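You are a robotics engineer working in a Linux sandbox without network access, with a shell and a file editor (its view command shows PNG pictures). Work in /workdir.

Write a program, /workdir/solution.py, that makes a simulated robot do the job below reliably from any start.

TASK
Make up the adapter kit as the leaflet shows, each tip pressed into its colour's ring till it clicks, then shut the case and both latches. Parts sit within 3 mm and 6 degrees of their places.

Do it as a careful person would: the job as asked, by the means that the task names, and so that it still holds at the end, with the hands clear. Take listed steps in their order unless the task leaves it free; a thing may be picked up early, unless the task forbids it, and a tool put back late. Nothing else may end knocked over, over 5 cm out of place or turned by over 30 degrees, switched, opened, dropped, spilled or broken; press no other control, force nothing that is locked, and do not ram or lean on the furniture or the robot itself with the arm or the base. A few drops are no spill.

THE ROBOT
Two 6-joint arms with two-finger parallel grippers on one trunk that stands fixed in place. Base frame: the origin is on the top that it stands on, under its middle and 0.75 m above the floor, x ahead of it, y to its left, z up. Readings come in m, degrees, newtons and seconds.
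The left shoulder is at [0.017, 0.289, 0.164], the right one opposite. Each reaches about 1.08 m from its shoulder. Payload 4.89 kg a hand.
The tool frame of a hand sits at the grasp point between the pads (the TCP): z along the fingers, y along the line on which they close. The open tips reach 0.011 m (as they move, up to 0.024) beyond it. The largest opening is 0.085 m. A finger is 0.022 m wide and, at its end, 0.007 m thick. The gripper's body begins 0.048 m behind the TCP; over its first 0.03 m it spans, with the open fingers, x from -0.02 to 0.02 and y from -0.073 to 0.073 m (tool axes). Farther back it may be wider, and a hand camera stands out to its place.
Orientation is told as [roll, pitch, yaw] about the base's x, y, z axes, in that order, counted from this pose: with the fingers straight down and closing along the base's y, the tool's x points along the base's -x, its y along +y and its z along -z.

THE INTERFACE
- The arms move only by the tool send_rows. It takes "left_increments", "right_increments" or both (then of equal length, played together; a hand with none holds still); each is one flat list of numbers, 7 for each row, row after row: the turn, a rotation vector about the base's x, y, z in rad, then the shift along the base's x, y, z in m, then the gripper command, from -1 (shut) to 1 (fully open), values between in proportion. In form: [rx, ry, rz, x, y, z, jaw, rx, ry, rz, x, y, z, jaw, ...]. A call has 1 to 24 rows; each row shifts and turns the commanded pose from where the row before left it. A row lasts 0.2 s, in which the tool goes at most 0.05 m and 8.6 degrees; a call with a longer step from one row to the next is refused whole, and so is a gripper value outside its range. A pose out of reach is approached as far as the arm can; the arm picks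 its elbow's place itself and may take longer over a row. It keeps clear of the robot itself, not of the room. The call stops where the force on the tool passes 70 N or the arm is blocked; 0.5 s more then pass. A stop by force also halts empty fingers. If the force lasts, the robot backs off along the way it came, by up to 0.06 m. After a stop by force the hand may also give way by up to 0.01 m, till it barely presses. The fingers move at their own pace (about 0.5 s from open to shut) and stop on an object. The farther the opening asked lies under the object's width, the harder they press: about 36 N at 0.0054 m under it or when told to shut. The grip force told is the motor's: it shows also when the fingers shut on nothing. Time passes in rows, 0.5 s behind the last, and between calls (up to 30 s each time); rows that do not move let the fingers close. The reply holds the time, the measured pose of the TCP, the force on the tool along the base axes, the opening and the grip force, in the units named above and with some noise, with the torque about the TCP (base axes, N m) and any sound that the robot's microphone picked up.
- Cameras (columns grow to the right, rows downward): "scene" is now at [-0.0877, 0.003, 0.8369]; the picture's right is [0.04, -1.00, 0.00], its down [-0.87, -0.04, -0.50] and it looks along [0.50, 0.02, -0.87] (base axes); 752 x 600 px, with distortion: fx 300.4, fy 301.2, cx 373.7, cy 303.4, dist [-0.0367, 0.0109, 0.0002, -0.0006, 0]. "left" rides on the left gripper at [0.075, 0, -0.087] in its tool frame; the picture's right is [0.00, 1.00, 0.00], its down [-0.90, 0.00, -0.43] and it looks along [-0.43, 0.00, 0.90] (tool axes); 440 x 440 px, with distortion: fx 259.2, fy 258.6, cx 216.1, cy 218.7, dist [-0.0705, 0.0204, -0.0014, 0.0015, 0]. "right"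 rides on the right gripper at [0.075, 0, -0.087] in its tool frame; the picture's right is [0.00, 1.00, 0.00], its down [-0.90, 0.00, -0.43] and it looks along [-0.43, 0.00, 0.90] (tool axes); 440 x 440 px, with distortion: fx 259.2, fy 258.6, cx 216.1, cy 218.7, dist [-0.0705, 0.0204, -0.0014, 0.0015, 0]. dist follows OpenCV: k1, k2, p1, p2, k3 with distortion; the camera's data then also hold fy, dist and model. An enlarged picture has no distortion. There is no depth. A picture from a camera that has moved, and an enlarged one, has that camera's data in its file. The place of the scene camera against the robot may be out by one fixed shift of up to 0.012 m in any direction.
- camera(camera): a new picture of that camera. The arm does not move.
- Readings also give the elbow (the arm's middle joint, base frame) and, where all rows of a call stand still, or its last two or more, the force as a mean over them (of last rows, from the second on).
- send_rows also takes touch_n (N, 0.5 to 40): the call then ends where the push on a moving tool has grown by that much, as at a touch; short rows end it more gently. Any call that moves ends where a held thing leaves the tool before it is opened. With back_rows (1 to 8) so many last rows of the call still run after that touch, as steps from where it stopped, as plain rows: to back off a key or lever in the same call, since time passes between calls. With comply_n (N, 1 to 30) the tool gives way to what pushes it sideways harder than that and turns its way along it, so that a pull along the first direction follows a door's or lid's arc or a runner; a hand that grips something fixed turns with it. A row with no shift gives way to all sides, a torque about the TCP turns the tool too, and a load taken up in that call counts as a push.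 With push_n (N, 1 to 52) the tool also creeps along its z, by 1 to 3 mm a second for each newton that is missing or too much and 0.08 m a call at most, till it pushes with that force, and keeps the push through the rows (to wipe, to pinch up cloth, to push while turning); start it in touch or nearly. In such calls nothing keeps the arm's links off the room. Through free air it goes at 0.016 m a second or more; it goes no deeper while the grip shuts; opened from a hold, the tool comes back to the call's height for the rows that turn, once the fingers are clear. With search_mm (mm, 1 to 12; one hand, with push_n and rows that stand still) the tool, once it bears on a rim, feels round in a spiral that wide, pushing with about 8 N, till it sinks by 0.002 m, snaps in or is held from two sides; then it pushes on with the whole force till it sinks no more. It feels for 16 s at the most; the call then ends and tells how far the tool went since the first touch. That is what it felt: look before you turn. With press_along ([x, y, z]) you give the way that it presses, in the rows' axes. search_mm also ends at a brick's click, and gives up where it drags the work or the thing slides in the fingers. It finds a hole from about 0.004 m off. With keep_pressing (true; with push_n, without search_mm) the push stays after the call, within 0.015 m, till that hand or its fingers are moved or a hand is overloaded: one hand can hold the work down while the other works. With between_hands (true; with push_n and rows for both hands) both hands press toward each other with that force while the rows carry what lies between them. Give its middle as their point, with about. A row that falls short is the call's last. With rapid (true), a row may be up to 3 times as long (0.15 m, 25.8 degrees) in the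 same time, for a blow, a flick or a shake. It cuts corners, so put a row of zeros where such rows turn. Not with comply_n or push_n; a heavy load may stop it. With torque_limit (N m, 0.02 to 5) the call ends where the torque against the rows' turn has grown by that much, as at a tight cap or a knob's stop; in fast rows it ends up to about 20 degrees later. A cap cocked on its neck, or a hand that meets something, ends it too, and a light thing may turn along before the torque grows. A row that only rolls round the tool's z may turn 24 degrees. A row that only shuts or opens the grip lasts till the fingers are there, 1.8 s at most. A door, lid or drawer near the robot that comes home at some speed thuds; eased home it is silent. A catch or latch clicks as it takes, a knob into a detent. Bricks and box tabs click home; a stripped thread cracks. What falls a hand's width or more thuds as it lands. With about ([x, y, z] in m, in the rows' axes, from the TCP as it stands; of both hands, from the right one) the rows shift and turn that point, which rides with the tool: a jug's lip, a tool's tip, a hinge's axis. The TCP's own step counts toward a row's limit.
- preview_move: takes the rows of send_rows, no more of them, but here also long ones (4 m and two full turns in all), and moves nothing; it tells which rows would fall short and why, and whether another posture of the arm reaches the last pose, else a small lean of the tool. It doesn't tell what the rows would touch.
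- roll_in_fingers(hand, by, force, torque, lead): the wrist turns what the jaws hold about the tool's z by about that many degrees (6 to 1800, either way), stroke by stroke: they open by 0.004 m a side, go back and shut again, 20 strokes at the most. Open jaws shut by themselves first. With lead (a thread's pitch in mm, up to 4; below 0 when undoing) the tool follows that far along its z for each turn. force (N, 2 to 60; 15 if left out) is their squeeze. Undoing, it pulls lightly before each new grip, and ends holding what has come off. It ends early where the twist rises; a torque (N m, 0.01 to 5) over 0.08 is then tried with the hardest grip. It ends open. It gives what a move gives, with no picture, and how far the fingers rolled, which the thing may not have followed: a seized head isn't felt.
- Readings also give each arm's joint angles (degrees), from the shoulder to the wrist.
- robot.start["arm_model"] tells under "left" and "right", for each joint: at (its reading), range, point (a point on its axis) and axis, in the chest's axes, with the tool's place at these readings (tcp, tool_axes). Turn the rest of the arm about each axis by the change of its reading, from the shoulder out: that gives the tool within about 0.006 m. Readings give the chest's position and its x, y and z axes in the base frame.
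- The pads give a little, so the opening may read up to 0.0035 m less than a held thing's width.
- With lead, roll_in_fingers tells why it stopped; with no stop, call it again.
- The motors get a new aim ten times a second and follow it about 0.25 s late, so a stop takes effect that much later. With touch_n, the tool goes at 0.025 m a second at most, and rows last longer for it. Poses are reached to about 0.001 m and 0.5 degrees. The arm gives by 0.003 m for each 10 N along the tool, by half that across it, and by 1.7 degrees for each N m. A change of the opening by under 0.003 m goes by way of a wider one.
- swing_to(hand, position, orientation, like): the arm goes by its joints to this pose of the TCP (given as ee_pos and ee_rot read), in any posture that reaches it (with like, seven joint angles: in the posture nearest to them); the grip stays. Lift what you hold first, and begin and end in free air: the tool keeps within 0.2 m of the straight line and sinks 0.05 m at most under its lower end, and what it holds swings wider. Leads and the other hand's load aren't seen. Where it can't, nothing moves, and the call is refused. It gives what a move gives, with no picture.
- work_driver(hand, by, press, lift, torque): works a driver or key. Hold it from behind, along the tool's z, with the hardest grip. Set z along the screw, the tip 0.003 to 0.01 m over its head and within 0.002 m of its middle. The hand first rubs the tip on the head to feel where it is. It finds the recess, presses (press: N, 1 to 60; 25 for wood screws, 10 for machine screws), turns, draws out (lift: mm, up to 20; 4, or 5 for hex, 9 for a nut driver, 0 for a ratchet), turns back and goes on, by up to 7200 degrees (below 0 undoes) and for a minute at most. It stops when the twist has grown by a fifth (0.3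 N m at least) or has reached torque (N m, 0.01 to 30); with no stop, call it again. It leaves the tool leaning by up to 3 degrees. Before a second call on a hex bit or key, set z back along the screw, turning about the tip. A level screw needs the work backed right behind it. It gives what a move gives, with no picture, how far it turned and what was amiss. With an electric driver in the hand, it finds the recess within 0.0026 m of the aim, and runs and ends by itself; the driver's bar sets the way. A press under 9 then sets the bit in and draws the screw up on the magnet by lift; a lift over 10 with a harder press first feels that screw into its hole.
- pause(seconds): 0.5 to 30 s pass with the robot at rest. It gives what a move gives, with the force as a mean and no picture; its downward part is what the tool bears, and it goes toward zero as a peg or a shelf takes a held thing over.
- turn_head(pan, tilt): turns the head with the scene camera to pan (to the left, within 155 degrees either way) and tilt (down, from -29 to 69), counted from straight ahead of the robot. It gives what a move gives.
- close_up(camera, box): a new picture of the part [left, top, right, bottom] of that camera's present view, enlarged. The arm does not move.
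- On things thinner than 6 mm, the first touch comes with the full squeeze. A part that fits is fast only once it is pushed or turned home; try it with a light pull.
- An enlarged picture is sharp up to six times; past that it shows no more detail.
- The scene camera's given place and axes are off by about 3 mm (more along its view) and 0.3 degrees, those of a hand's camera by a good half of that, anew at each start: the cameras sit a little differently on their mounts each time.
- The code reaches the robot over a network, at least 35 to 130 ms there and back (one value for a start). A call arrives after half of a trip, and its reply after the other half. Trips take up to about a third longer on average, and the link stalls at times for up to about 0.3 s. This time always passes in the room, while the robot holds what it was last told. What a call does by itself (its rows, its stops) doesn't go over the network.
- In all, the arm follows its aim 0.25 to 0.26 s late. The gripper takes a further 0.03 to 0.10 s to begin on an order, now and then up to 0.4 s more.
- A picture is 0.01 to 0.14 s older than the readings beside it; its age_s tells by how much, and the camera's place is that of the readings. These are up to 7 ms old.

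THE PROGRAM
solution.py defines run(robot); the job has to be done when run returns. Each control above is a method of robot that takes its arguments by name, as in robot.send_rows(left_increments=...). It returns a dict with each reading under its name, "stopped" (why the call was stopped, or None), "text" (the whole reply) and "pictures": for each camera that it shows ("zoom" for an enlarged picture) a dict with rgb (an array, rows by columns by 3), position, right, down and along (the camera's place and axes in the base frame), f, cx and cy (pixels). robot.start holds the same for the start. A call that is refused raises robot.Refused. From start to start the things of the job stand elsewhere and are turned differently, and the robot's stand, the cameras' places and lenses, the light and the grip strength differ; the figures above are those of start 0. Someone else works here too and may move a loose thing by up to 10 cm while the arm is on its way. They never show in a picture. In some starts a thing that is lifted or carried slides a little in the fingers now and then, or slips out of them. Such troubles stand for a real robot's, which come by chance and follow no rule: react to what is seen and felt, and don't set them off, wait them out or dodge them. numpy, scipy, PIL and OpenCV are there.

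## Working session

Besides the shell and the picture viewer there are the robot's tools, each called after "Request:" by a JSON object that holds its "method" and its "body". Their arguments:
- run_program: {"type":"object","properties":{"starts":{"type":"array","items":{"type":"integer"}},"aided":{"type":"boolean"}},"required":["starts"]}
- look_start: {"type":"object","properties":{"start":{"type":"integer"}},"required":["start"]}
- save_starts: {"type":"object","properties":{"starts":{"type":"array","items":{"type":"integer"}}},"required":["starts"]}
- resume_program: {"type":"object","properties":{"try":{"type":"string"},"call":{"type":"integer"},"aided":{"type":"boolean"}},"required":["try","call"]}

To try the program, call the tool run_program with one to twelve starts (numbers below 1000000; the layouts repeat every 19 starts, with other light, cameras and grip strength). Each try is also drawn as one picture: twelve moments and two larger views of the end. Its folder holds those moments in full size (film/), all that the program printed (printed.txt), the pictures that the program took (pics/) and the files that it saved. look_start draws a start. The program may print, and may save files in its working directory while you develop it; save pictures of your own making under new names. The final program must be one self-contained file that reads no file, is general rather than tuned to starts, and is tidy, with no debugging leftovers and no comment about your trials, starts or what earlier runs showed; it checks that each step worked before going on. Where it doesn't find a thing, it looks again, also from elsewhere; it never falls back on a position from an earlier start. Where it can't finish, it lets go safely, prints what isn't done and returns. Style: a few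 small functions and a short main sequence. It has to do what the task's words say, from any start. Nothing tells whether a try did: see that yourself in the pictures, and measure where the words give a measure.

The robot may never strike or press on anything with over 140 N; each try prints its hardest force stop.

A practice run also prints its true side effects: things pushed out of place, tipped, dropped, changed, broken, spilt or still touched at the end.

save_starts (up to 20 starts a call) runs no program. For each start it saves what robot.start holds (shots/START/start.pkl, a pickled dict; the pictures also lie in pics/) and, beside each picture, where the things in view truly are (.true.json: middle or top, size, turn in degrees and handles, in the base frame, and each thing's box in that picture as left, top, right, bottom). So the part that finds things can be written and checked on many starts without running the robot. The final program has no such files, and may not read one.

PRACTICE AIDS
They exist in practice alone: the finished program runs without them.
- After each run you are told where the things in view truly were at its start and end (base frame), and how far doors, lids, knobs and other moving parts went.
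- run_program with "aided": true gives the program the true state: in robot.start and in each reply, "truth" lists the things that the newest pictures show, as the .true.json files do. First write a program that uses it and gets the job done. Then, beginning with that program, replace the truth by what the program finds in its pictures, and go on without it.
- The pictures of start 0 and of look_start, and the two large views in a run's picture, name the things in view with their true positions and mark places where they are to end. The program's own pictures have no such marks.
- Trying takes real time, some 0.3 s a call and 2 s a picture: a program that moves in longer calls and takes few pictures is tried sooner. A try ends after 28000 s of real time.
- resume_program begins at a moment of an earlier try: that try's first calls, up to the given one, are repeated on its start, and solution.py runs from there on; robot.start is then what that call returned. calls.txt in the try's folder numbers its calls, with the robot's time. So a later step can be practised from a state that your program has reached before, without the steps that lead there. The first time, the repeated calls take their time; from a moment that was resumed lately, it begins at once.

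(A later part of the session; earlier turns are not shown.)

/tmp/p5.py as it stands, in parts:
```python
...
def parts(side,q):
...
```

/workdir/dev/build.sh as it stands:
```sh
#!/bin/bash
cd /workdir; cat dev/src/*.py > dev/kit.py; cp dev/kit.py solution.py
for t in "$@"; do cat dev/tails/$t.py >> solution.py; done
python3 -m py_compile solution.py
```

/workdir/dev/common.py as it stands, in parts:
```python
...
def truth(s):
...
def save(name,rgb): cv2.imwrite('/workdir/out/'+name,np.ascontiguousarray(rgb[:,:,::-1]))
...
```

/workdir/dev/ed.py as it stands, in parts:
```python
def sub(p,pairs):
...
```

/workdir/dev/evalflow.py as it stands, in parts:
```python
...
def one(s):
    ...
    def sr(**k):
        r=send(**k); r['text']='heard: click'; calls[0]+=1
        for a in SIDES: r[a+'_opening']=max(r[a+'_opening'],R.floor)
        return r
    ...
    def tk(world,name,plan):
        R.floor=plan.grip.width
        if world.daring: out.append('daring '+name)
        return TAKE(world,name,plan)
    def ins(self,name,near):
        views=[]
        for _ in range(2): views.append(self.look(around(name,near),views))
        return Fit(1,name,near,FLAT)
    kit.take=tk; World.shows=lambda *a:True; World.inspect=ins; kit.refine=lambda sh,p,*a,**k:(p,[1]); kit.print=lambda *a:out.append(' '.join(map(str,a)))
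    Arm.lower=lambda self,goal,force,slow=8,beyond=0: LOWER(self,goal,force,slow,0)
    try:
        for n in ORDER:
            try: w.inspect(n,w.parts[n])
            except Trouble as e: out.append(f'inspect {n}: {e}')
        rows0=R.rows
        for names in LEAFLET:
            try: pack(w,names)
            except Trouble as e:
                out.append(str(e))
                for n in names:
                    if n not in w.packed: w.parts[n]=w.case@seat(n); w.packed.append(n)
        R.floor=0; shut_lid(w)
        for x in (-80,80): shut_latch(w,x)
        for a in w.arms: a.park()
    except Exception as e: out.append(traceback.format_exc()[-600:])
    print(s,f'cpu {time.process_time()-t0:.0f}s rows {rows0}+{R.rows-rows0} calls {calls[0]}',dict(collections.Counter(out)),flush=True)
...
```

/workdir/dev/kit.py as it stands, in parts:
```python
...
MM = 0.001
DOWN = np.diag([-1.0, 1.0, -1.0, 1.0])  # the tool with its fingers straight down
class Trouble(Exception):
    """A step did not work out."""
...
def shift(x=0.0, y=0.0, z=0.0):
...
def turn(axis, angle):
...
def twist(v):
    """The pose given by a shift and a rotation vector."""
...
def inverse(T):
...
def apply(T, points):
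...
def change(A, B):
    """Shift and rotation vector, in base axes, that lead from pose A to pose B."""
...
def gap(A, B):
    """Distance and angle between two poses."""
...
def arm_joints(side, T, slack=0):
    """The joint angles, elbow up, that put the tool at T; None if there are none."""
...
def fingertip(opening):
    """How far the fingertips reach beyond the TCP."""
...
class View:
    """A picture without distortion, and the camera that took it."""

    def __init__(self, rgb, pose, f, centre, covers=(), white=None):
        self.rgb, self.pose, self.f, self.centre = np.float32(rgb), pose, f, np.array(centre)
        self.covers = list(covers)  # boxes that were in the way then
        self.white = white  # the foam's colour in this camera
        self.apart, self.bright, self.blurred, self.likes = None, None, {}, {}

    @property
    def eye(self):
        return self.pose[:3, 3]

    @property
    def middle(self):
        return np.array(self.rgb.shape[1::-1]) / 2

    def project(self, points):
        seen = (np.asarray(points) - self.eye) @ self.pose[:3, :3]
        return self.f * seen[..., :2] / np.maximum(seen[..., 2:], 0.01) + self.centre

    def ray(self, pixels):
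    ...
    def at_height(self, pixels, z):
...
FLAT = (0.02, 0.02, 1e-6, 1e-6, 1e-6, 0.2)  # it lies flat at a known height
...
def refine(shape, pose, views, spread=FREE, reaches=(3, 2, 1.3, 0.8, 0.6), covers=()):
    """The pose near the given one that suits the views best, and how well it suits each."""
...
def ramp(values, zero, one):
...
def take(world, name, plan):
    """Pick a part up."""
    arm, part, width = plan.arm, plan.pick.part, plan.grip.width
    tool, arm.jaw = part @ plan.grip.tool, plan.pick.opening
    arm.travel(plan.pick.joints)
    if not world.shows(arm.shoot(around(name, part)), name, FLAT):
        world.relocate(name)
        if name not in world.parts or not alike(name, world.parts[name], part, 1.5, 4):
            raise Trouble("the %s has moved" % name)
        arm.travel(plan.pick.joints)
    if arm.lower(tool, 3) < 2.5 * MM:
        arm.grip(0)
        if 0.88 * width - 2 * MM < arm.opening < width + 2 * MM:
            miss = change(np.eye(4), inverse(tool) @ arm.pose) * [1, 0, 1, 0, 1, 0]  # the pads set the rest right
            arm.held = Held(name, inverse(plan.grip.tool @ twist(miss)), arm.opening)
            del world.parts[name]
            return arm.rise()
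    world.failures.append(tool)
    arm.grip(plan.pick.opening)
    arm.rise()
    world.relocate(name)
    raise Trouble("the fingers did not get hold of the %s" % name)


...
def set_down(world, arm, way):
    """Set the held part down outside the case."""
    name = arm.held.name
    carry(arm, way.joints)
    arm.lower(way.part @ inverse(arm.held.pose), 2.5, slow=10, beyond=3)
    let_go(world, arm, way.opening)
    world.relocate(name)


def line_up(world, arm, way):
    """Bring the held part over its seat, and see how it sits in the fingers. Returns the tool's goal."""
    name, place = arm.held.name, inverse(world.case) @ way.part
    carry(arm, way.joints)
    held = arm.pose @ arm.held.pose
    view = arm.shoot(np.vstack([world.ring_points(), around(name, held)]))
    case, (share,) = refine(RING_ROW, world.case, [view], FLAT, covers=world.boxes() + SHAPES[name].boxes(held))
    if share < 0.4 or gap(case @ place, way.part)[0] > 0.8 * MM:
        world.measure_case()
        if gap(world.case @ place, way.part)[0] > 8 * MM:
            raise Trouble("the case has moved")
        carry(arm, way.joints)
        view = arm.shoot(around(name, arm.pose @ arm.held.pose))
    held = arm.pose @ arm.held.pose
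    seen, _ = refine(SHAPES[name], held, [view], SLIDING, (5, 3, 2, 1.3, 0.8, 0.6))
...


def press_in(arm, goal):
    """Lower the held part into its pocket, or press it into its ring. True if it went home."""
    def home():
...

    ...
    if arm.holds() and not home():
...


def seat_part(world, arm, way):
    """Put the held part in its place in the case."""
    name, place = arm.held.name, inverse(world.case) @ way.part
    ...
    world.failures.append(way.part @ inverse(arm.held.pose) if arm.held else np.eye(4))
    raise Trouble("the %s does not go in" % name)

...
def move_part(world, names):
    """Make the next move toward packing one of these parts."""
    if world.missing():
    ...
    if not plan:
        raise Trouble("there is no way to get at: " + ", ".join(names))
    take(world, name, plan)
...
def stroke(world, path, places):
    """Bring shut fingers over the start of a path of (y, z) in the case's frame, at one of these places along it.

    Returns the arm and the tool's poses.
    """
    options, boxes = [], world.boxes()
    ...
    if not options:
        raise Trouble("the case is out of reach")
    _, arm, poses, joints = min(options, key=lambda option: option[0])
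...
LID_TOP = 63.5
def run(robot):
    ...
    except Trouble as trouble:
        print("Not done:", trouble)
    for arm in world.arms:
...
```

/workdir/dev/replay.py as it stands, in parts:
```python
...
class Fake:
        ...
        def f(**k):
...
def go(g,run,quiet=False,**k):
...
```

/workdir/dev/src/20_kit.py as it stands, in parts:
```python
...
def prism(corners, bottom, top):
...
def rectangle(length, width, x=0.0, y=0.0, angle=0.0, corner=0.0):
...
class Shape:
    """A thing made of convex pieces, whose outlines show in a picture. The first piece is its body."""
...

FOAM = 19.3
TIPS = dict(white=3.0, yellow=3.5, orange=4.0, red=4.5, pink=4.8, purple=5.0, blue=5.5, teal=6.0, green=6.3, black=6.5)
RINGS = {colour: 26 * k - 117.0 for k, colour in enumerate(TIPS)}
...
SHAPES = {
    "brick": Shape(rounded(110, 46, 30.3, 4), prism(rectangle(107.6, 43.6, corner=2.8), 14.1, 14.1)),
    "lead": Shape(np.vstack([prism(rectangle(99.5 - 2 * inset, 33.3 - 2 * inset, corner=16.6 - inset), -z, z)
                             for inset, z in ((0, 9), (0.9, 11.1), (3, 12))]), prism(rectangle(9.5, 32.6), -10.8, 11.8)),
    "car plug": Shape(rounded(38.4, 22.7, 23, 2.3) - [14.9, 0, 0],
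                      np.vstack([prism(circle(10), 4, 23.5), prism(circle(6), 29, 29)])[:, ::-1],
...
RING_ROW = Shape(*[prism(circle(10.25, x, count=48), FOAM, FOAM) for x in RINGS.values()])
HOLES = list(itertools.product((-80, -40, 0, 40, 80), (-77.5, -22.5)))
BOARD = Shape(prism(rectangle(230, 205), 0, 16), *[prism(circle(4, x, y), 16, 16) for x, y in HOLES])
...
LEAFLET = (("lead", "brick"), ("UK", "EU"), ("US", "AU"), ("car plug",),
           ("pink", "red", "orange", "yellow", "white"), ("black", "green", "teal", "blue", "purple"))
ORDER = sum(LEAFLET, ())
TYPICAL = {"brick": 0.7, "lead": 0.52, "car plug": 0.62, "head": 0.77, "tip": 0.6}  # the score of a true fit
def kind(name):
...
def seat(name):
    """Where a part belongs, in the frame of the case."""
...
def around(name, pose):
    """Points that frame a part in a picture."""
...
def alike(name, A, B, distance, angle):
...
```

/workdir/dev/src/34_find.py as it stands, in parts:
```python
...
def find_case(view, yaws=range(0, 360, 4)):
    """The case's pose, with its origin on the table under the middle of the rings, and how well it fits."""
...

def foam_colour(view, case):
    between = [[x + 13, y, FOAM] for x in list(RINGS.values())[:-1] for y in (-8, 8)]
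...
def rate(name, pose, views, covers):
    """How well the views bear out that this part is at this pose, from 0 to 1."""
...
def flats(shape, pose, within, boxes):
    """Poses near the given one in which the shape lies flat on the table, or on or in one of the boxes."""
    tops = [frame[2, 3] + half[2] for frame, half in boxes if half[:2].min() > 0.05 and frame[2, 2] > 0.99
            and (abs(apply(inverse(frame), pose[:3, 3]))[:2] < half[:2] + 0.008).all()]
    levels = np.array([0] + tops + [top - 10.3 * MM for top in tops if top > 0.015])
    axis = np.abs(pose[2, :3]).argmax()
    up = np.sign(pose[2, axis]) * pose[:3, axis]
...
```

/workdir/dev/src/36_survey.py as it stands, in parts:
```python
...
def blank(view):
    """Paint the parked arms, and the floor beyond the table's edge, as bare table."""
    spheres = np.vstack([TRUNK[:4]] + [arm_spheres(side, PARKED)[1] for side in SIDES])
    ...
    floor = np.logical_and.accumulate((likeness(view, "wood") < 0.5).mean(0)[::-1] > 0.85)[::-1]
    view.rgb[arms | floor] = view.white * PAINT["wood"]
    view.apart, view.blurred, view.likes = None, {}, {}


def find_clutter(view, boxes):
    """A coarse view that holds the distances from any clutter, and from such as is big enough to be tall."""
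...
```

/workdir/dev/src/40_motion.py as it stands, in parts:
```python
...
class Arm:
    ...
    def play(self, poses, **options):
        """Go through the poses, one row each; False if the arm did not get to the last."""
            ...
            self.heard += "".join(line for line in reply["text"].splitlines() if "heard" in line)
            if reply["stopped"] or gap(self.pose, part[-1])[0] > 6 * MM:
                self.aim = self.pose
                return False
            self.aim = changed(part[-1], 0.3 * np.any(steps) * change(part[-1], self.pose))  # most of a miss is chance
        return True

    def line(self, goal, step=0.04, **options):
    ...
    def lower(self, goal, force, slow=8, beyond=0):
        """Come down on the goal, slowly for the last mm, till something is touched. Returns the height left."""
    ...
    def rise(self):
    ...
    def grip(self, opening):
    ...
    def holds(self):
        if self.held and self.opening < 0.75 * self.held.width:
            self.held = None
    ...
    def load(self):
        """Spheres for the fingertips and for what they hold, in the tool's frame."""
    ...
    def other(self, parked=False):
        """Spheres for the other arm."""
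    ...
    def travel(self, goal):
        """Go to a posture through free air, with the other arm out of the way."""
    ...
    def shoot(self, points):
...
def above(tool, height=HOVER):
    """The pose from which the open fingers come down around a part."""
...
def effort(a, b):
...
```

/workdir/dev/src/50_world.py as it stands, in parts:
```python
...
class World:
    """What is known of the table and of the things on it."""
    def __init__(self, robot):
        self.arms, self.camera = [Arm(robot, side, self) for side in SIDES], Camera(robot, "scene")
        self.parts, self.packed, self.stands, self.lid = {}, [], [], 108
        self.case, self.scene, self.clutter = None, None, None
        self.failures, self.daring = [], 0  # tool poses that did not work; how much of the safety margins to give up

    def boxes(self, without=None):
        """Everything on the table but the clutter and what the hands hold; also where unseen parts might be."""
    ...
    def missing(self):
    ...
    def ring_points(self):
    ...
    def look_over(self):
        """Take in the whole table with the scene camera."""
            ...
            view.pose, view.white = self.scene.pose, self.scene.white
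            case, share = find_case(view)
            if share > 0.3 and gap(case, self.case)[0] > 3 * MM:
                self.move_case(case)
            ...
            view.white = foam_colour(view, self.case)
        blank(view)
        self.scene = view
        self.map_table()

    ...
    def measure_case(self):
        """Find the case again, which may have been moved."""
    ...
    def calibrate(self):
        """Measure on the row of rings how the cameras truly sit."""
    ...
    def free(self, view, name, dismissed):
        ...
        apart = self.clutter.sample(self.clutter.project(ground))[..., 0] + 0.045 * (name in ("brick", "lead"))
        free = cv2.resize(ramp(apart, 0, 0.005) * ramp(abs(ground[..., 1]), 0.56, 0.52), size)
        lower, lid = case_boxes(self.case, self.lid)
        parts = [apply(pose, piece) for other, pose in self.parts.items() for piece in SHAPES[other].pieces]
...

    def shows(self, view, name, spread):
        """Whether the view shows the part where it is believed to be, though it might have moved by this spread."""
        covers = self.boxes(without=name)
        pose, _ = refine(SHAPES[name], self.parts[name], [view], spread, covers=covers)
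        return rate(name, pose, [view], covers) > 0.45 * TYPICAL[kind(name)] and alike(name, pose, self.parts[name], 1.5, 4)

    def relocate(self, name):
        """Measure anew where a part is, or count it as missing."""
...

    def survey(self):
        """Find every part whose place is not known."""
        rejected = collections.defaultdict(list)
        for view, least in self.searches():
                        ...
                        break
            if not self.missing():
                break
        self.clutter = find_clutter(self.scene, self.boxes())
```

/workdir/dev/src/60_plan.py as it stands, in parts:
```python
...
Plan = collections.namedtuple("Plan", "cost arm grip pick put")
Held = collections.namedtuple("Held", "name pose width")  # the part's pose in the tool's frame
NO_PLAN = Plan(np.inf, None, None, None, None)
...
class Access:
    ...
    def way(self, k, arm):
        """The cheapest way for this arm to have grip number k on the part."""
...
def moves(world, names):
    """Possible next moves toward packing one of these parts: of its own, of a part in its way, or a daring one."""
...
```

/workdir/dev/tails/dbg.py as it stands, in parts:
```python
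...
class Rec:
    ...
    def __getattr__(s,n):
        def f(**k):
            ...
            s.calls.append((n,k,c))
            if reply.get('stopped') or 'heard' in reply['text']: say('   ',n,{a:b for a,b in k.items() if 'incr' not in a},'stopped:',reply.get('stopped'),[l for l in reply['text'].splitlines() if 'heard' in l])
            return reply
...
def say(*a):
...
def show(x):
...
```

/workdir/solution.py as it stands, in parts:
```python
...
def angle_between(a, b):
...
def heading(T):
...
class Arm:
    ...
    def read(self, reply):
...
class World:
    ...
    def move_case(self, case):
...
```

View /workdir/out/o.png

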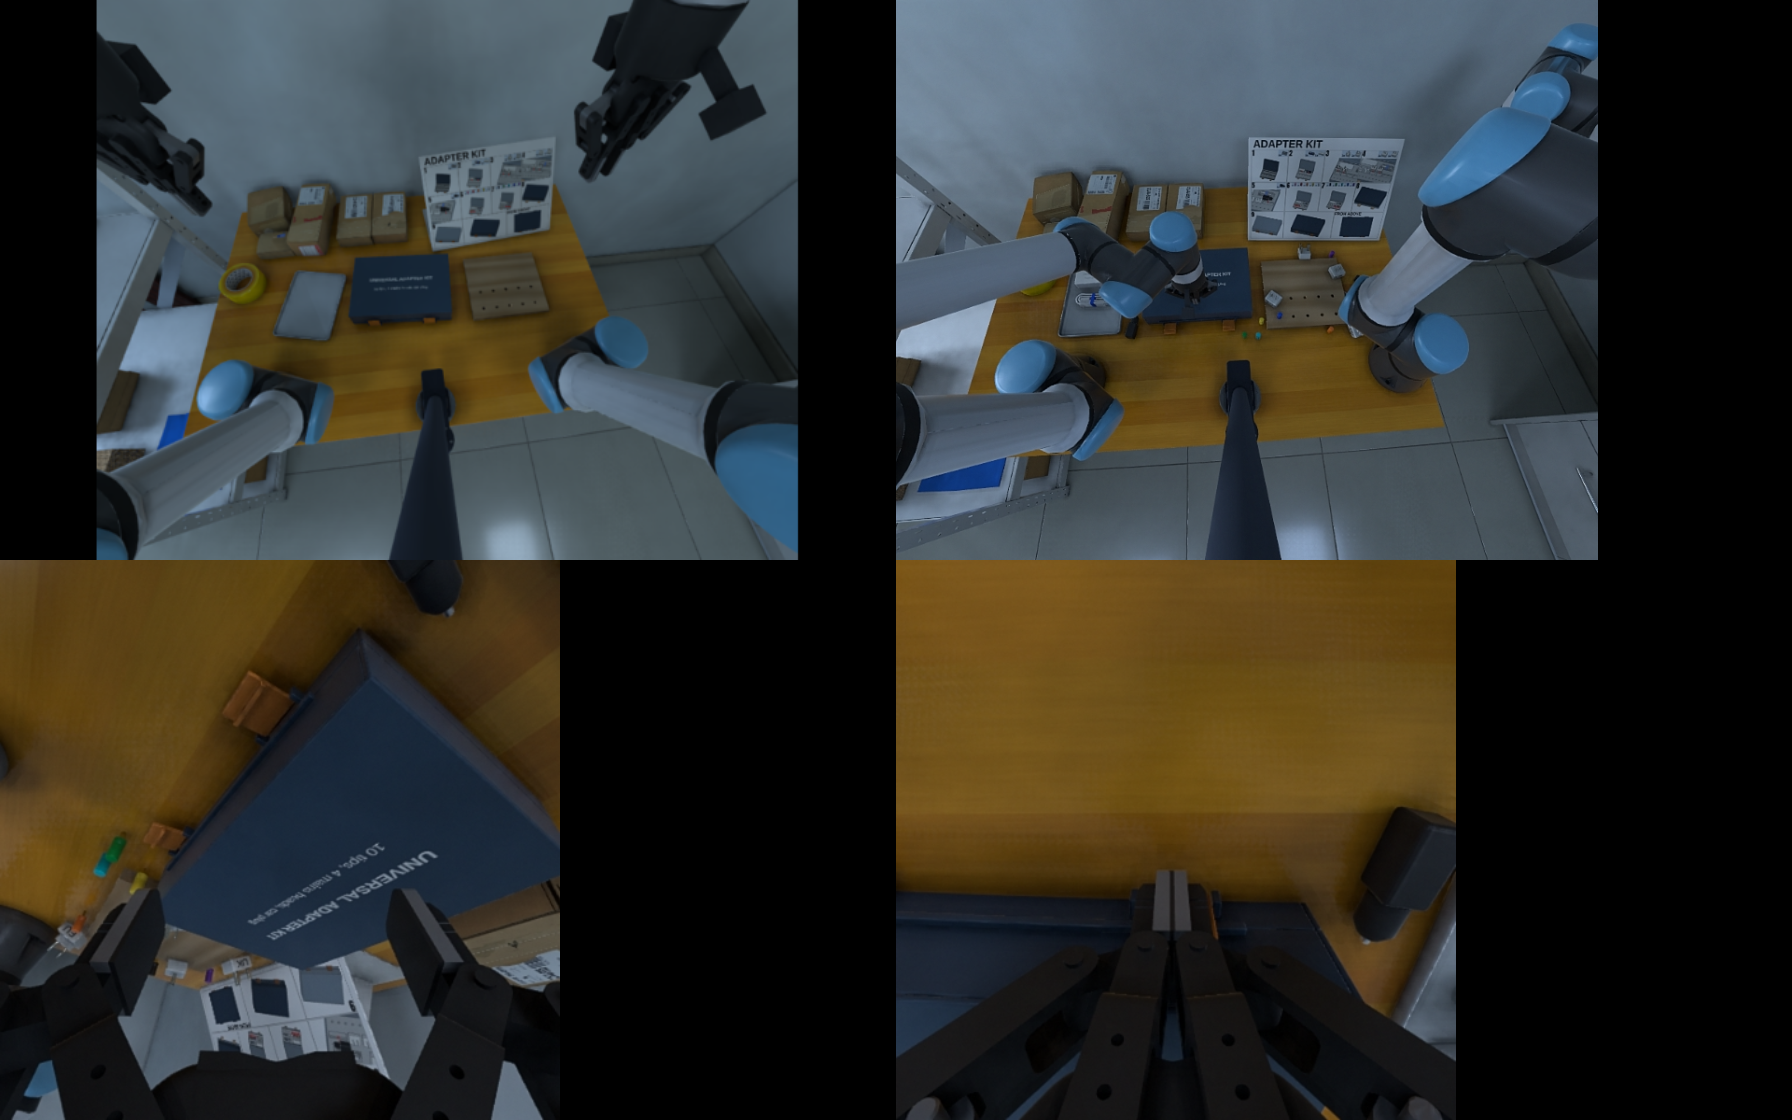

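```bash
cd /workdir/dev; cat ed.py; cat > src/70_steps.py <<'EOF'


# ---------------------------------------------------------------- packing

SLIDING = (0.0007, 0.0007, 0.004, 0.04, 0.04, 0.015)  # how a part may be off in the fingers, or in its seat


def take(world, name, plan):
    """Pick a part up."""
    arm, part, width = plan.arm, plan.pick.part, plan.grip.width
    tool, arm.jaw = part @ plan.grip.tool, plan.pick.opening
    arm.travel(plan.pick.joints)
    if not world.shows(arm.shoot(around(name, part)), name, FLAT, 1.5):
        world.relocate(name)
        if name not in world.parts or not alike(name, world.parts[name], part, 1.5, 4):
            raise Trouble("the %s has moved" % name)
        arm.travel(plan.pick.joints)
    if arm.lower(tool, 3) < 2.5 * MM:
        arm.grip(0)
        if 0.88 * width - 2 * MM < arm.opening < width + 2 * MM:
            miss = change(np.eye(4), inverse(tool) @ arm.pose) * [1, 0, 1, 0, 1, 0]  # the pads set the rest right
            arm.held = Held(name, inverse(plan.grip.tool @ twist(miss)), arm.opening, plan.pick)
            del world.parts[name]
            return arm.rise()
    world.failures.append(tool)
    arm.grip(plan.pick.opening)
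    arm.rise()
    world.relocate(name)
    raise Trouble("the fingers did not get hold of the %s" % name)


def carry(arm, name, joints):
    """Take the held part to a posture."""
    if arm.holds():
        arm.travel(joints)
    if not arm.holds():
        raise Trouble("the %s has slipped out of the fingers" % name)


def let_go(world, arm, opening):
    world.parts[arm.held.name], arm.held = arm.pose @ arm.held.pose, None
    arm.grip(opening)
    arm.rise()


def set_down(world, arm, name, way):
    """Set the held part down outside the case."""
    carry(arm, name, way.joints)
    arm.lower(way.part @ inverse(arm.held.pose), 2.5, slow=10, beyond=3)
    let_go(world, arm, way.opening)
    world.relocate(name)


def put_back(world):
    """Return whatever a hand still holds to where it was taken."""
    for arm in world.arms:
        if arm.holds():
            set_down(world, arm, arm.held.name, arm.held.source)


def in_hand(arm, name, view):
    """See how the held part sits in the fingers, where it may have slid."""
    held = arm.pose @ arm.held.pose
    seen, _ = refine(SHAPES[name], held, [view], SLIDING, (5, 3, 2, 1.3, 0.8, 0.6))
    scores = [rate(name, pose, [view], []) / TYPICAL[kind(name)] for pose in (held, seen)]
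    if max(scores) < 0.3 or arm.opening < 0.85 * arm.held.width:
        raise Trouble("the %s has shifted in the fingers" % name)
    if not alike(name, seen, held, 1, 2) and scores[1] > 1.2 * scores[0]:
        arm.held = arm.held._replace(pose=inverse(arm.pose) @ seen)


def line_up(world, arm, name, way):
    """Bring the held part over its seat, and see that the case is still where it was."""
    place = inverse(world.case) @ way.part
    carry(arm, name, way.joints)
    held = arm.pose @ arm.held.pose
    view = arm.shoot(np.vstack([world.ring_points(), around(name, held)]))
    case, (share,) = refine(RING_ROW, world.case, [view], FLAT, covers=world.boxes() + SHAPES[name].boxes(held))
    if share < 0.4 or gap(case @ place, way.part)[0] > 1.2 * MM:
        world.measure_case()
        if gap(world.case @ place, way.part)[0] > 8 * MM:
            raise Trouble("the case has moved")
        carry(arm, name, way.joints)
        view = arm.shoot(around(name, arm.pose @ arm.held.pose))
    in_hand(arm, name, view)


def press_in(arm, name, goal):
    """Lower the held part into its pocket, or press it into its ring. True if it went home."""
    def home():
        return arm.holds() and ("snap" in arm.heard if name in TIPS else arm.pose[2, 3] < goal[2, 3] + 2 * MM)

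    arm.lower(goal, 10 if name in TIPS else 6, slow=14, beyond=3)
    if arm.holds() and not home():
        arm.play([arm.aim], push_n=10, search_mm=3, press_along=[0, 0, -1])
        arm.aim = arm.pose
    return home()


def seat_part(world, arm, name, way):
    """Put the held part in its place in the case."""
    place = inverse(world.case) @ way.part
    for _ in range(3):
        line_up(world, arm, name, way._replace(part=world.case @ place))
        goal = world.case @ place @ inverse(arm.held.pose)
        if press_in(arm, name, goal):
            let_go(world, arm, way.opening)
            world.parts[name] = world.case @ place
            return check(world, name, arm.shoot(around(name, world.parts[name])))
        arm.rise()
    world.failures.append(goal)
    raise Trouble("the %s does not go in" % name)


def check(world, name, view):
    """Look closer at a part, unless the view shows it in its place."""
    if not world.shows(view, name, SLIDING, 2.5):
        world.measure_case()
        world.relocate(name)


def move_part(world, names):
    """Make the next move toward packing one of these parts."""
    possible = (move for move in moves(world, names) if move[1].arm)
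    name, plan, seated = next(possible, (None, None, None))
    if not plan:
        raise Trouble("there is no way to get at: " + ", ".join(names))
    take(world, name, plan)
    (seat_part if seated else set_down)(world, plan.arm, name, plan.put)


def pack(world, names):
    """Pack the parts of one step of the leaflet. Gives up once the same trouble has come up four times."""
    troubles = collections.Counter()
    for _ in range(10 + 4 * len(names)):
        todo = [name for name in names if name not in world.packed]
        if not todo or 4 in troubles.values():
            break
        try:
            put_back(world)
            if all(name in world.parts for name in todo):
                move_part(world, todo)
            else:
                world.find_again(todo)
        except Trouble as trouble:
            print(trouble)
            troubles[str(trouble)] += 1
    if not set(names) <= set(world.packed):
        raise Trouble("a step of the leaflet cannot be finished")


# ---------------------------------------------------------------- shutting the case

def stroke(world, path, places):
    """Bring shut fingers over the start of a path of (y, z) in the case's frame, at one of these places along it.

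    Returns the arm and the tool's poses.
    """
    options, boxes = [], world.boxes()
    for arm, x, yaw in itertools.product(world.arms, places, (-90, 90)):
        poses = [world.case @ shift(x * MM, y * MM, z * MM + fingertip(0)) @ turn("z", yaw) @ DOWN for y, z in path]
        joints = [arm_joints(arm.side, T) for T in [above(poses[0])] + poses]
        if all(q is not None for q in joints) and np.ptp(joints, axis=0)[5] < 120:
            slack = min(arm.slack(q, arm.other(parked=True), boxes) for q in joints)
            options.append((effort(joints[0], arm.joints) + abs(x) + 20000 * max(0.03 - slack, 0), arm, poses, joints[0]))
    if not options:
        raise Trouble("the case is out of reach")
    _, arm, poses, joints = min(options, key=lambda option: option[0])
    arm.jaw = 0
    arm.travel(joints)
    return arm, poses


def shut_lid(world):
    """Tip the lid forward from behind, and ease it down. True if it lies shut."""
    path = []
    for angle in (108, *range(100, 9, -6)):
        c, s = np.cos(np.radians(angle)), np.sin(np.radians(angle))
        out, up = (180, 75) if angle > 100 else (180, 55) if angle > 45 else (170, 44 + 11 * s)
        path.append((166.5 - out * c + up * s, 22 + out * s + up * c))
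    arm, poses = stroke(world, path + [(0, LID_TOP)], (0, -50, 50, -100, 100))
    swept = arm.lower(poses[0], 3) < 5 * MM and arm.play(poses[1:-1])
    if swept and abs(arm.lower(poses[-1], 8, beyond=3)) < 2 * MM:
        world.lid = 0
    arm.rise()
    return world.lid == 0


def shut_latch(world, x):
    """Swing a latch up with the fingertips, and push it home. True if it clicks."""
    angles = np.radians(np.arange(80, 19, -5))
    path = np.c_[-48.5 - 30.5 * np.sin(angles), 3.2 + 24.4 * (np.cos(angles) - 0.17)]
    arm, poses = stroke(world, [path[0] - [4, 0], *path, *(path[-1] + [1.5 * k, 0] for k in range(1, 9))], (x,))
    clicked = False
    if arm.lower(poses[0], 3) < 2 * MM:
        for part in [poses[1:-8]] + [[pose] for pose in poses[-8:]]:
            arm.play(part)
            clicked = "click" in arm.heard
            if clicked:
                break
    arm.line(shift(*-0.008 * world.case[:3, 1]) @ arm.aim)
    arm.rise()
    return clicked


def insist(world, what, step, *details):
    """Try a step up to three times, with a new look at the case after each failure."""
    for _ in range(3):
        try:
            if step(world, *details):
                return world.shut.append(what)
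        except Trouble as trouble:
            print(trouble)
        world.look_over()
    raise Trouble("the %s does not shut" % what)


def withdraw(world):
    """Leave the hands empty and clear of the table."""
    for step in [lambda: put_back(world)] + [arm.park for arm in world.arms]:
        try:
            step()
        except Trouble as trouble:
            print(trouble)


def run(robot):
    world = World(robot)
    try:
        world.look_over()
        world.calibrate()
        world.survey(ORDER)
        for names in LEAFLET:
            pack(world, names)
        insist(world, "lid", shut_lid)
        for latch, x in LATCHES.items():
            insist(world, latch, shut_latch, x)
    except Trouble as trouble:
        print(trouble)
        print("Not done:", ", ".join(job for job in (*ORDER, "lid", *LATCHES) if job not in world.packed + world.shut))
    withdraw(world)
EOF
python - <<'EOF'
from ed import *
sub('src/20_kit.py',[('FOAM = 19.3\n','FOAM, LID_TOP = 19.3, 63.5\nLATCHES = {"first latch": -80, "second latch": 80}\n'),
('HOLES = list','SHUT_CASE = Shape(prism(rectangle(286, 194.5, 0, 65.7), 0, LID_TOP))\nHOLES = list')])
sub('src/60_plan.py',[('"name pose width")  # the part\'s pose in the tool\'s frame','"name pose width source")  # the part\'s pose in the tool\'s frame')])
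sub('src/40_motion.py',[('''            if reply["stopped"] or gap(self.pose, part[-1])[0] > 6 * MM:
                self.aim = self.pose
                return False
''','''            if reply["stopped"] or gap(self.pose, part[-1])[0] > 6 * MM:
                self.aim = self.pose
                if "left the tool" in str(reply["stopped"]) and not options:  # no reason to stay half way
                    return self.play(poses[np.argmin([np.dot(gap(self.pose, T), (160, 1)) for T in poses]):])
                return False
'''),
('self.opening < 0.75 * self.held.width','self.opening < 2 * MM')])
sub('src/50_world.py',[
('self.parts, self.packed, self.stands, self.lid = {}, [], [], 108','self.parts, self.shut, self.stands, self.lid = {}, [], [], 108'),
('''    def boxes(self, without=None):''','''    @property
    def packed(self):
        return [name for name, pose in self.parts.items() if alike(name, pose, self.case @ seat(name), 2.5, 5)]

    def boxes(self, without=None):'''),
('''            case, share = find_case(view)
            if share > 0.3 and''','''            case, share = find_case(view) if self.lid else find_shut_case(view, self.case)
            if share > 0.3 and'''),
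('def shows(self, view, name, spread):\n        """Whether the view shows the part where it is believed to be, though it might have moved by this spread."""',
 'def shows(self, view, name, spread, within):\n        """Whether the view shows the part within so many mm of where it is believed to be."""'),
('alike(name, pose, self.parts[name], 1.5, 4)','alike(name, pose, self.parts[name], within, 5)'),
('''    def survey(self):
        """Find every part whose place is not known."""
''','''    def survey(self, wanted):
        """Search for the parts whose places are not known, till the wanted ones are found."""
'''),
('''            if not self.missing():
                break
        self.clutter = find_clutter(self.scene, self.boxes())
''','''            if set(wanted) <= set(self.parts):
                break
        self.clutter = find_clutter(self.scene, self.boxes())

    def find_again(self, names):
        """Search the table for parts that have gone, and then their seats, into which they may have fallen."""
        self.look_over()
        self.survey(names)
        for name in set(names) - set(self.parts):
            self.parts[name] = self.case @ seat(name)
            self.relocate(name)
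        if set(names) - set(self.parts):
            raise Trouble("not to be seen: " + ", ".join(name for name in names if name not in self.parts))
'''),
])
sub('src/34_find.py',[('''def foam_colour(''','''def find_shut_case(view, near):
    """The same for the case with its lid down."""
    starts = [shift(x, y) @ near for x, y in itertools.product((-0.012, 0, 0.012), repeat=2)]
    fits = [refine(SHUT_CASE, start, [view], FLAT, (8, 5, 3, 2, 1.3)) for start in starts]
    pose, (share,) = max(fits, key=lambda f: f[1])
    return pose, share


def foam_colour('''),
('''    tops = [frame[2, 3] + half[2] for frame, half in boxes if half[:2].min() > 0.05 and frame[2, 2] > 0.99
            and (abs(apply(inverse(frame), pose[:3, 3]))[:2] < half[:2] + 0.008).all()]
    levels = np.array([0] + tops + [top - 10.3 * MM for top in tops if top > 0.015])
''','''    floors = [(frame[2, 3] + half[2], (abs(apply(inverse(frame), pose[:3, 3])) - half)[:2].max())
              for frame, half in boxes if half[:2].min() > 0.05 and frame[2, 2] > 0.99]
    tops = [top for top, outside in floors if outside < 0.008] + [0] * all(outside > -0.008 for _, outside in floors)
    levels = np.array(tops + [top - 11 * MM for top in tops if top > 0.017])
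''')])
sub('src/36_survey.py',[('''    view.rgb[arms | floor]''','''    floor = ndimage.binary_dilation(floor, iterations=12)
    view.rgb[arms | floor]''')])
EOF
rm -f ../out/o.png; ./build.sh full dbg; python - <<'EOF'
import replay, common, numpy as np, cv2
g=replay.load('026_start0')
w=replay.go(g,'026_start0',quiet=True,until=190)
common.save('o.png',cv2.resize(common.u8(w.scene.rgb),None,fx=.8,fy=.8))
EOF
```

```text
def sub(p,pairs):
    p='/workdir/dev/'+(p if '/' in p else 'src/'+p); s=open(p).read()
    for a,b in pairs:
        assert a in s,(p,a); s=s.replace(a,b)
    open(p,'w').write(s)
def between(p,a,b,new):
    p='/workdir/dev/'+(p if '/' in p else 'src/'+p); s=open(p).read(); i=s.index(a); j=s.index(b,i+1) if b else len(s)
    open(p,'w').write(s[:i]+new+s[j:])
a part has slipped out of the fingers
real 55 cpu 78 calls 190 troubles 0
stop: end of tape
```

View /workdir/out/o.png

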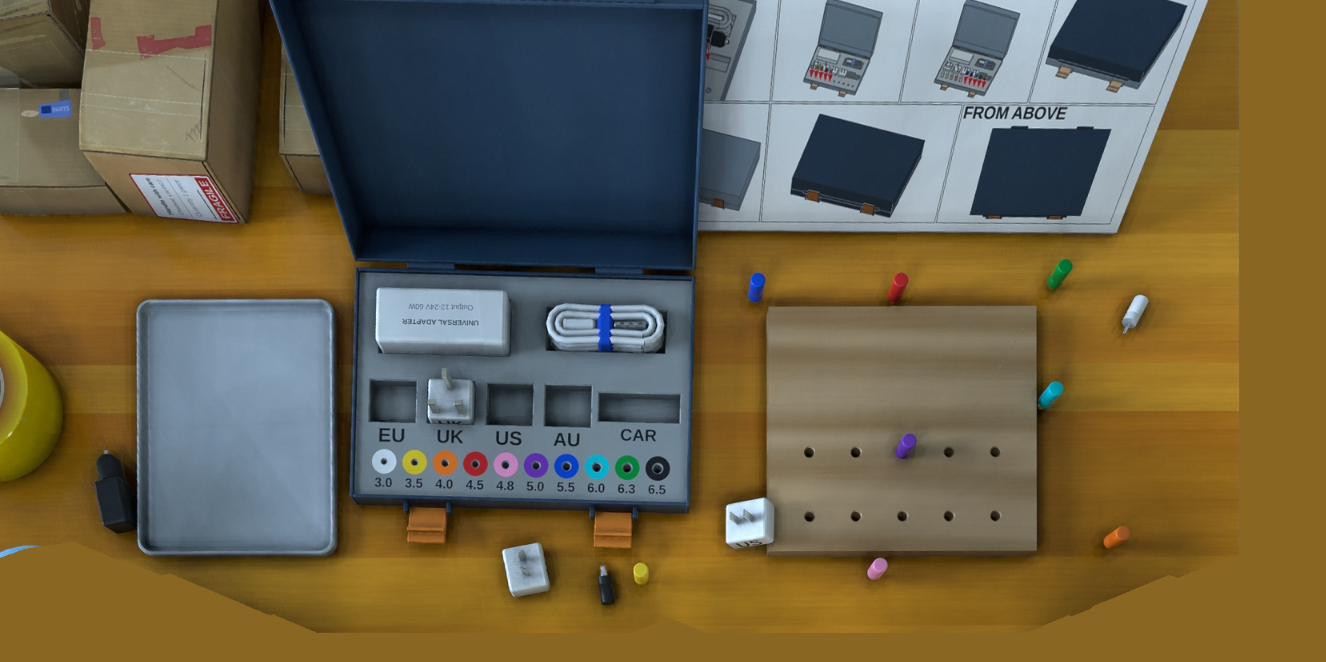

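```bash
cd /workdir/dev; python - <<'EOF'
from ed import *
sub('src/36_survey.py',[('''    """Paint the parked arms, and the floor beyond the table's edge, as bare table."""''','''    """Paint the parked arms, and the floor beyond the table's right end, as bare table. Returns that end's y."""'''),
('''    floor = ndimage.binary_dilation(floor, iterations=12)
''',''),
('''    view.apart, view.blurred, view.likes = None, {}, {}
''','''    view.apart, view.blurred, view.likes = None, {}, {}
    return view.at_height(np.array([np.sum(~floor), 0]), 0)[1]
''')])
sub('src/50_world.py',[('''        blank(view)
        self.scene = view
''','''        self.scene, self.end = view, blank(view)
'''),
('self.case, self.scene, self.clutter = None, None, None','self.case, self.scene, self.clutter, self.end = None, None, None, None'),
('''        free = cv2.resize(ramp(apart, 0, 0.005) * ramp(abs(ground[..., 1]), 0.56, 0.52), size)
''','''        free = ramp(apart, 0, 0.005) * ramp(ground[..., 1], 0.56, 0.52) * ramp(ground[..., 1] - self.end, 0, 0.01)
        free = cv2.resize(free, size)
''')])
sub('./evalflow.py',[("if n not in w.packed: w.parts[n]=w.case@seat(n); w.packed.append(n)","if n not in w.packed: w.parts[n]=w.case@seat(n)"),
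("r['text']='heard: click'","r['text']='heard: click snap'"),("kit.refine=","kit.rate=lambda *a:1; kit.refine="),
("R.floor=0; shut_lid(w)","R.floor=0; assert shut_lid(w)"),("for x in (-80,80): shut_latch(w,x)","for x in (-80,80): assert shut_latch(w,x)")])
EOF
./build.sh full dbg; export OMP_NUM_THREADS=1; (time timeout 560 python evalflow.py 2 3 4 6 7 8 10 11) 2>&1 | cut -c1-700
```

```text
2 cpu 17s rows 424+1790 calls 270 {}
3 cpu 21s rows 442+1743 calls 257 {}
6 cpu 24s rows 506+1647 calls 269 {}
4 cpu 28s rows 512+1800 calls 283 {}
8 cpu 22s rows 493+1644 calls 261 {}
7 cpu 27s rows 484+2034 calls 310 {}
10 cpu 17s rows 496+1604 calls 259 {}
11 cpu 30s rows 439+1874 calls 292 {}

real	1m43.533s
user	2m58.341s
sys	0m8.927s
```

```bash
cd /workdir/dev; cat > tails/full.py <<'EOF'

TRACE=['recognise','World.inspect','World.look_over','World.measure_case','World.survey','World.find_again','Arm.lower','choose','take','set_down','press_in','seat_part','carry','in_hand','shut_lid','shut_latch','pack','find_shut_case']
import sys as _sys
def _truth(name,pose):
    t=R.truth.get(name)
    if not t or len(R.calls)-t['call']>1: return ''
    if name=='case': return f"truth-belief {np.round((np.array(t['centre'])-apply(pose,[0,0.062,0]))[:2]*1000,1).tolist()} yaw {t.get('yaw')}/{heading(pose):.1f}"
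    pts=SHAPES[name].points; c=apply(pose,(pts.min(0)+pts.max(0))/2)
    return f"truth-belief {np.round((np.array(t['centre'])-c)*1000,1).tolist()} tilt {t.get('tilt')}/{angle_between(pose[:3,2],[0,0,1]):.0f} yaw {t.get('yaw')}/{heading(pose):.0f}"
_refine,_rate=refine,rate
def refine(shape,pose,*a,**k):
    r=_refine(shape,pose,*a,**k); who=_sys._getframe(1).f_code.co_name
    if who in ('shows','line_up','measure_case','in_hand','track'):
        v=change(pose,r[0]); name=next((n for n in SHAPES if SHAPES[n] is shape),'case')
        say('    fit',who,name,np.round(v[:3]*1000,1).tolist(),np.round(np.degrees(v[3:]),1).tolist(),np.round(r[1],2).tolist(),_truth(name,pose))
    return r
def rate(name,pose,*a):
    r=_rate(name,pose,*a)
    if _sys._getframe(1).f_code.co_name in ('shows','line_up','in_hand'): say('    rate',name,round(r,2))
    return r
_play=Arm.play
def play(s,poses,**k):
    r=_play(s,poses,**k)
    if k or not r: say('    play',s.side[0],len(poses),k,r,'miss',np.round(change(poses[-1],s.pose)[:3]*1000,1).tolist(),'F',s.force.tolist(),'open',s.opening)
    return r
Arm.play=play
_inspect=World.inspect
def inspect(s,name,near):
    r=_inspect(s,name,near)
    if r: say('    found',r.name,round(r.score,2),_truth(r.name,r.pose))
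    return r
World.inspect=inspect
EOF
cat > tails/extra.py <<'EOF'

_insist=insist
def insist(world,what,*a):
    if what=='lid':
        say('EXTRA seated')
        for name in ORDER:
            try: world.inspect(name,world.parts[name])
            except Trouble as e: say('EXTRA',name,e)
        say('EXTRA end')
    _insist(world,what,*a)
    if what!='first latch':
        case=world.case; world.look_over(); say('EXTRA shut',show(case),_truth('case',case)); world.move_case(case)
EOF
python - <<'EOF'
from ed import *
sub('./tails/dbg.py',[("'stopped:',reply.get('stopped'),","'stopped:',str(reply.get('stopped')).split(';')[0][:90],")])
EOF
./build.sh full extra dbg; python -c "import ast;ast.parse(open('/workdir/solution.py').read())"
```

```text
(no output)
```

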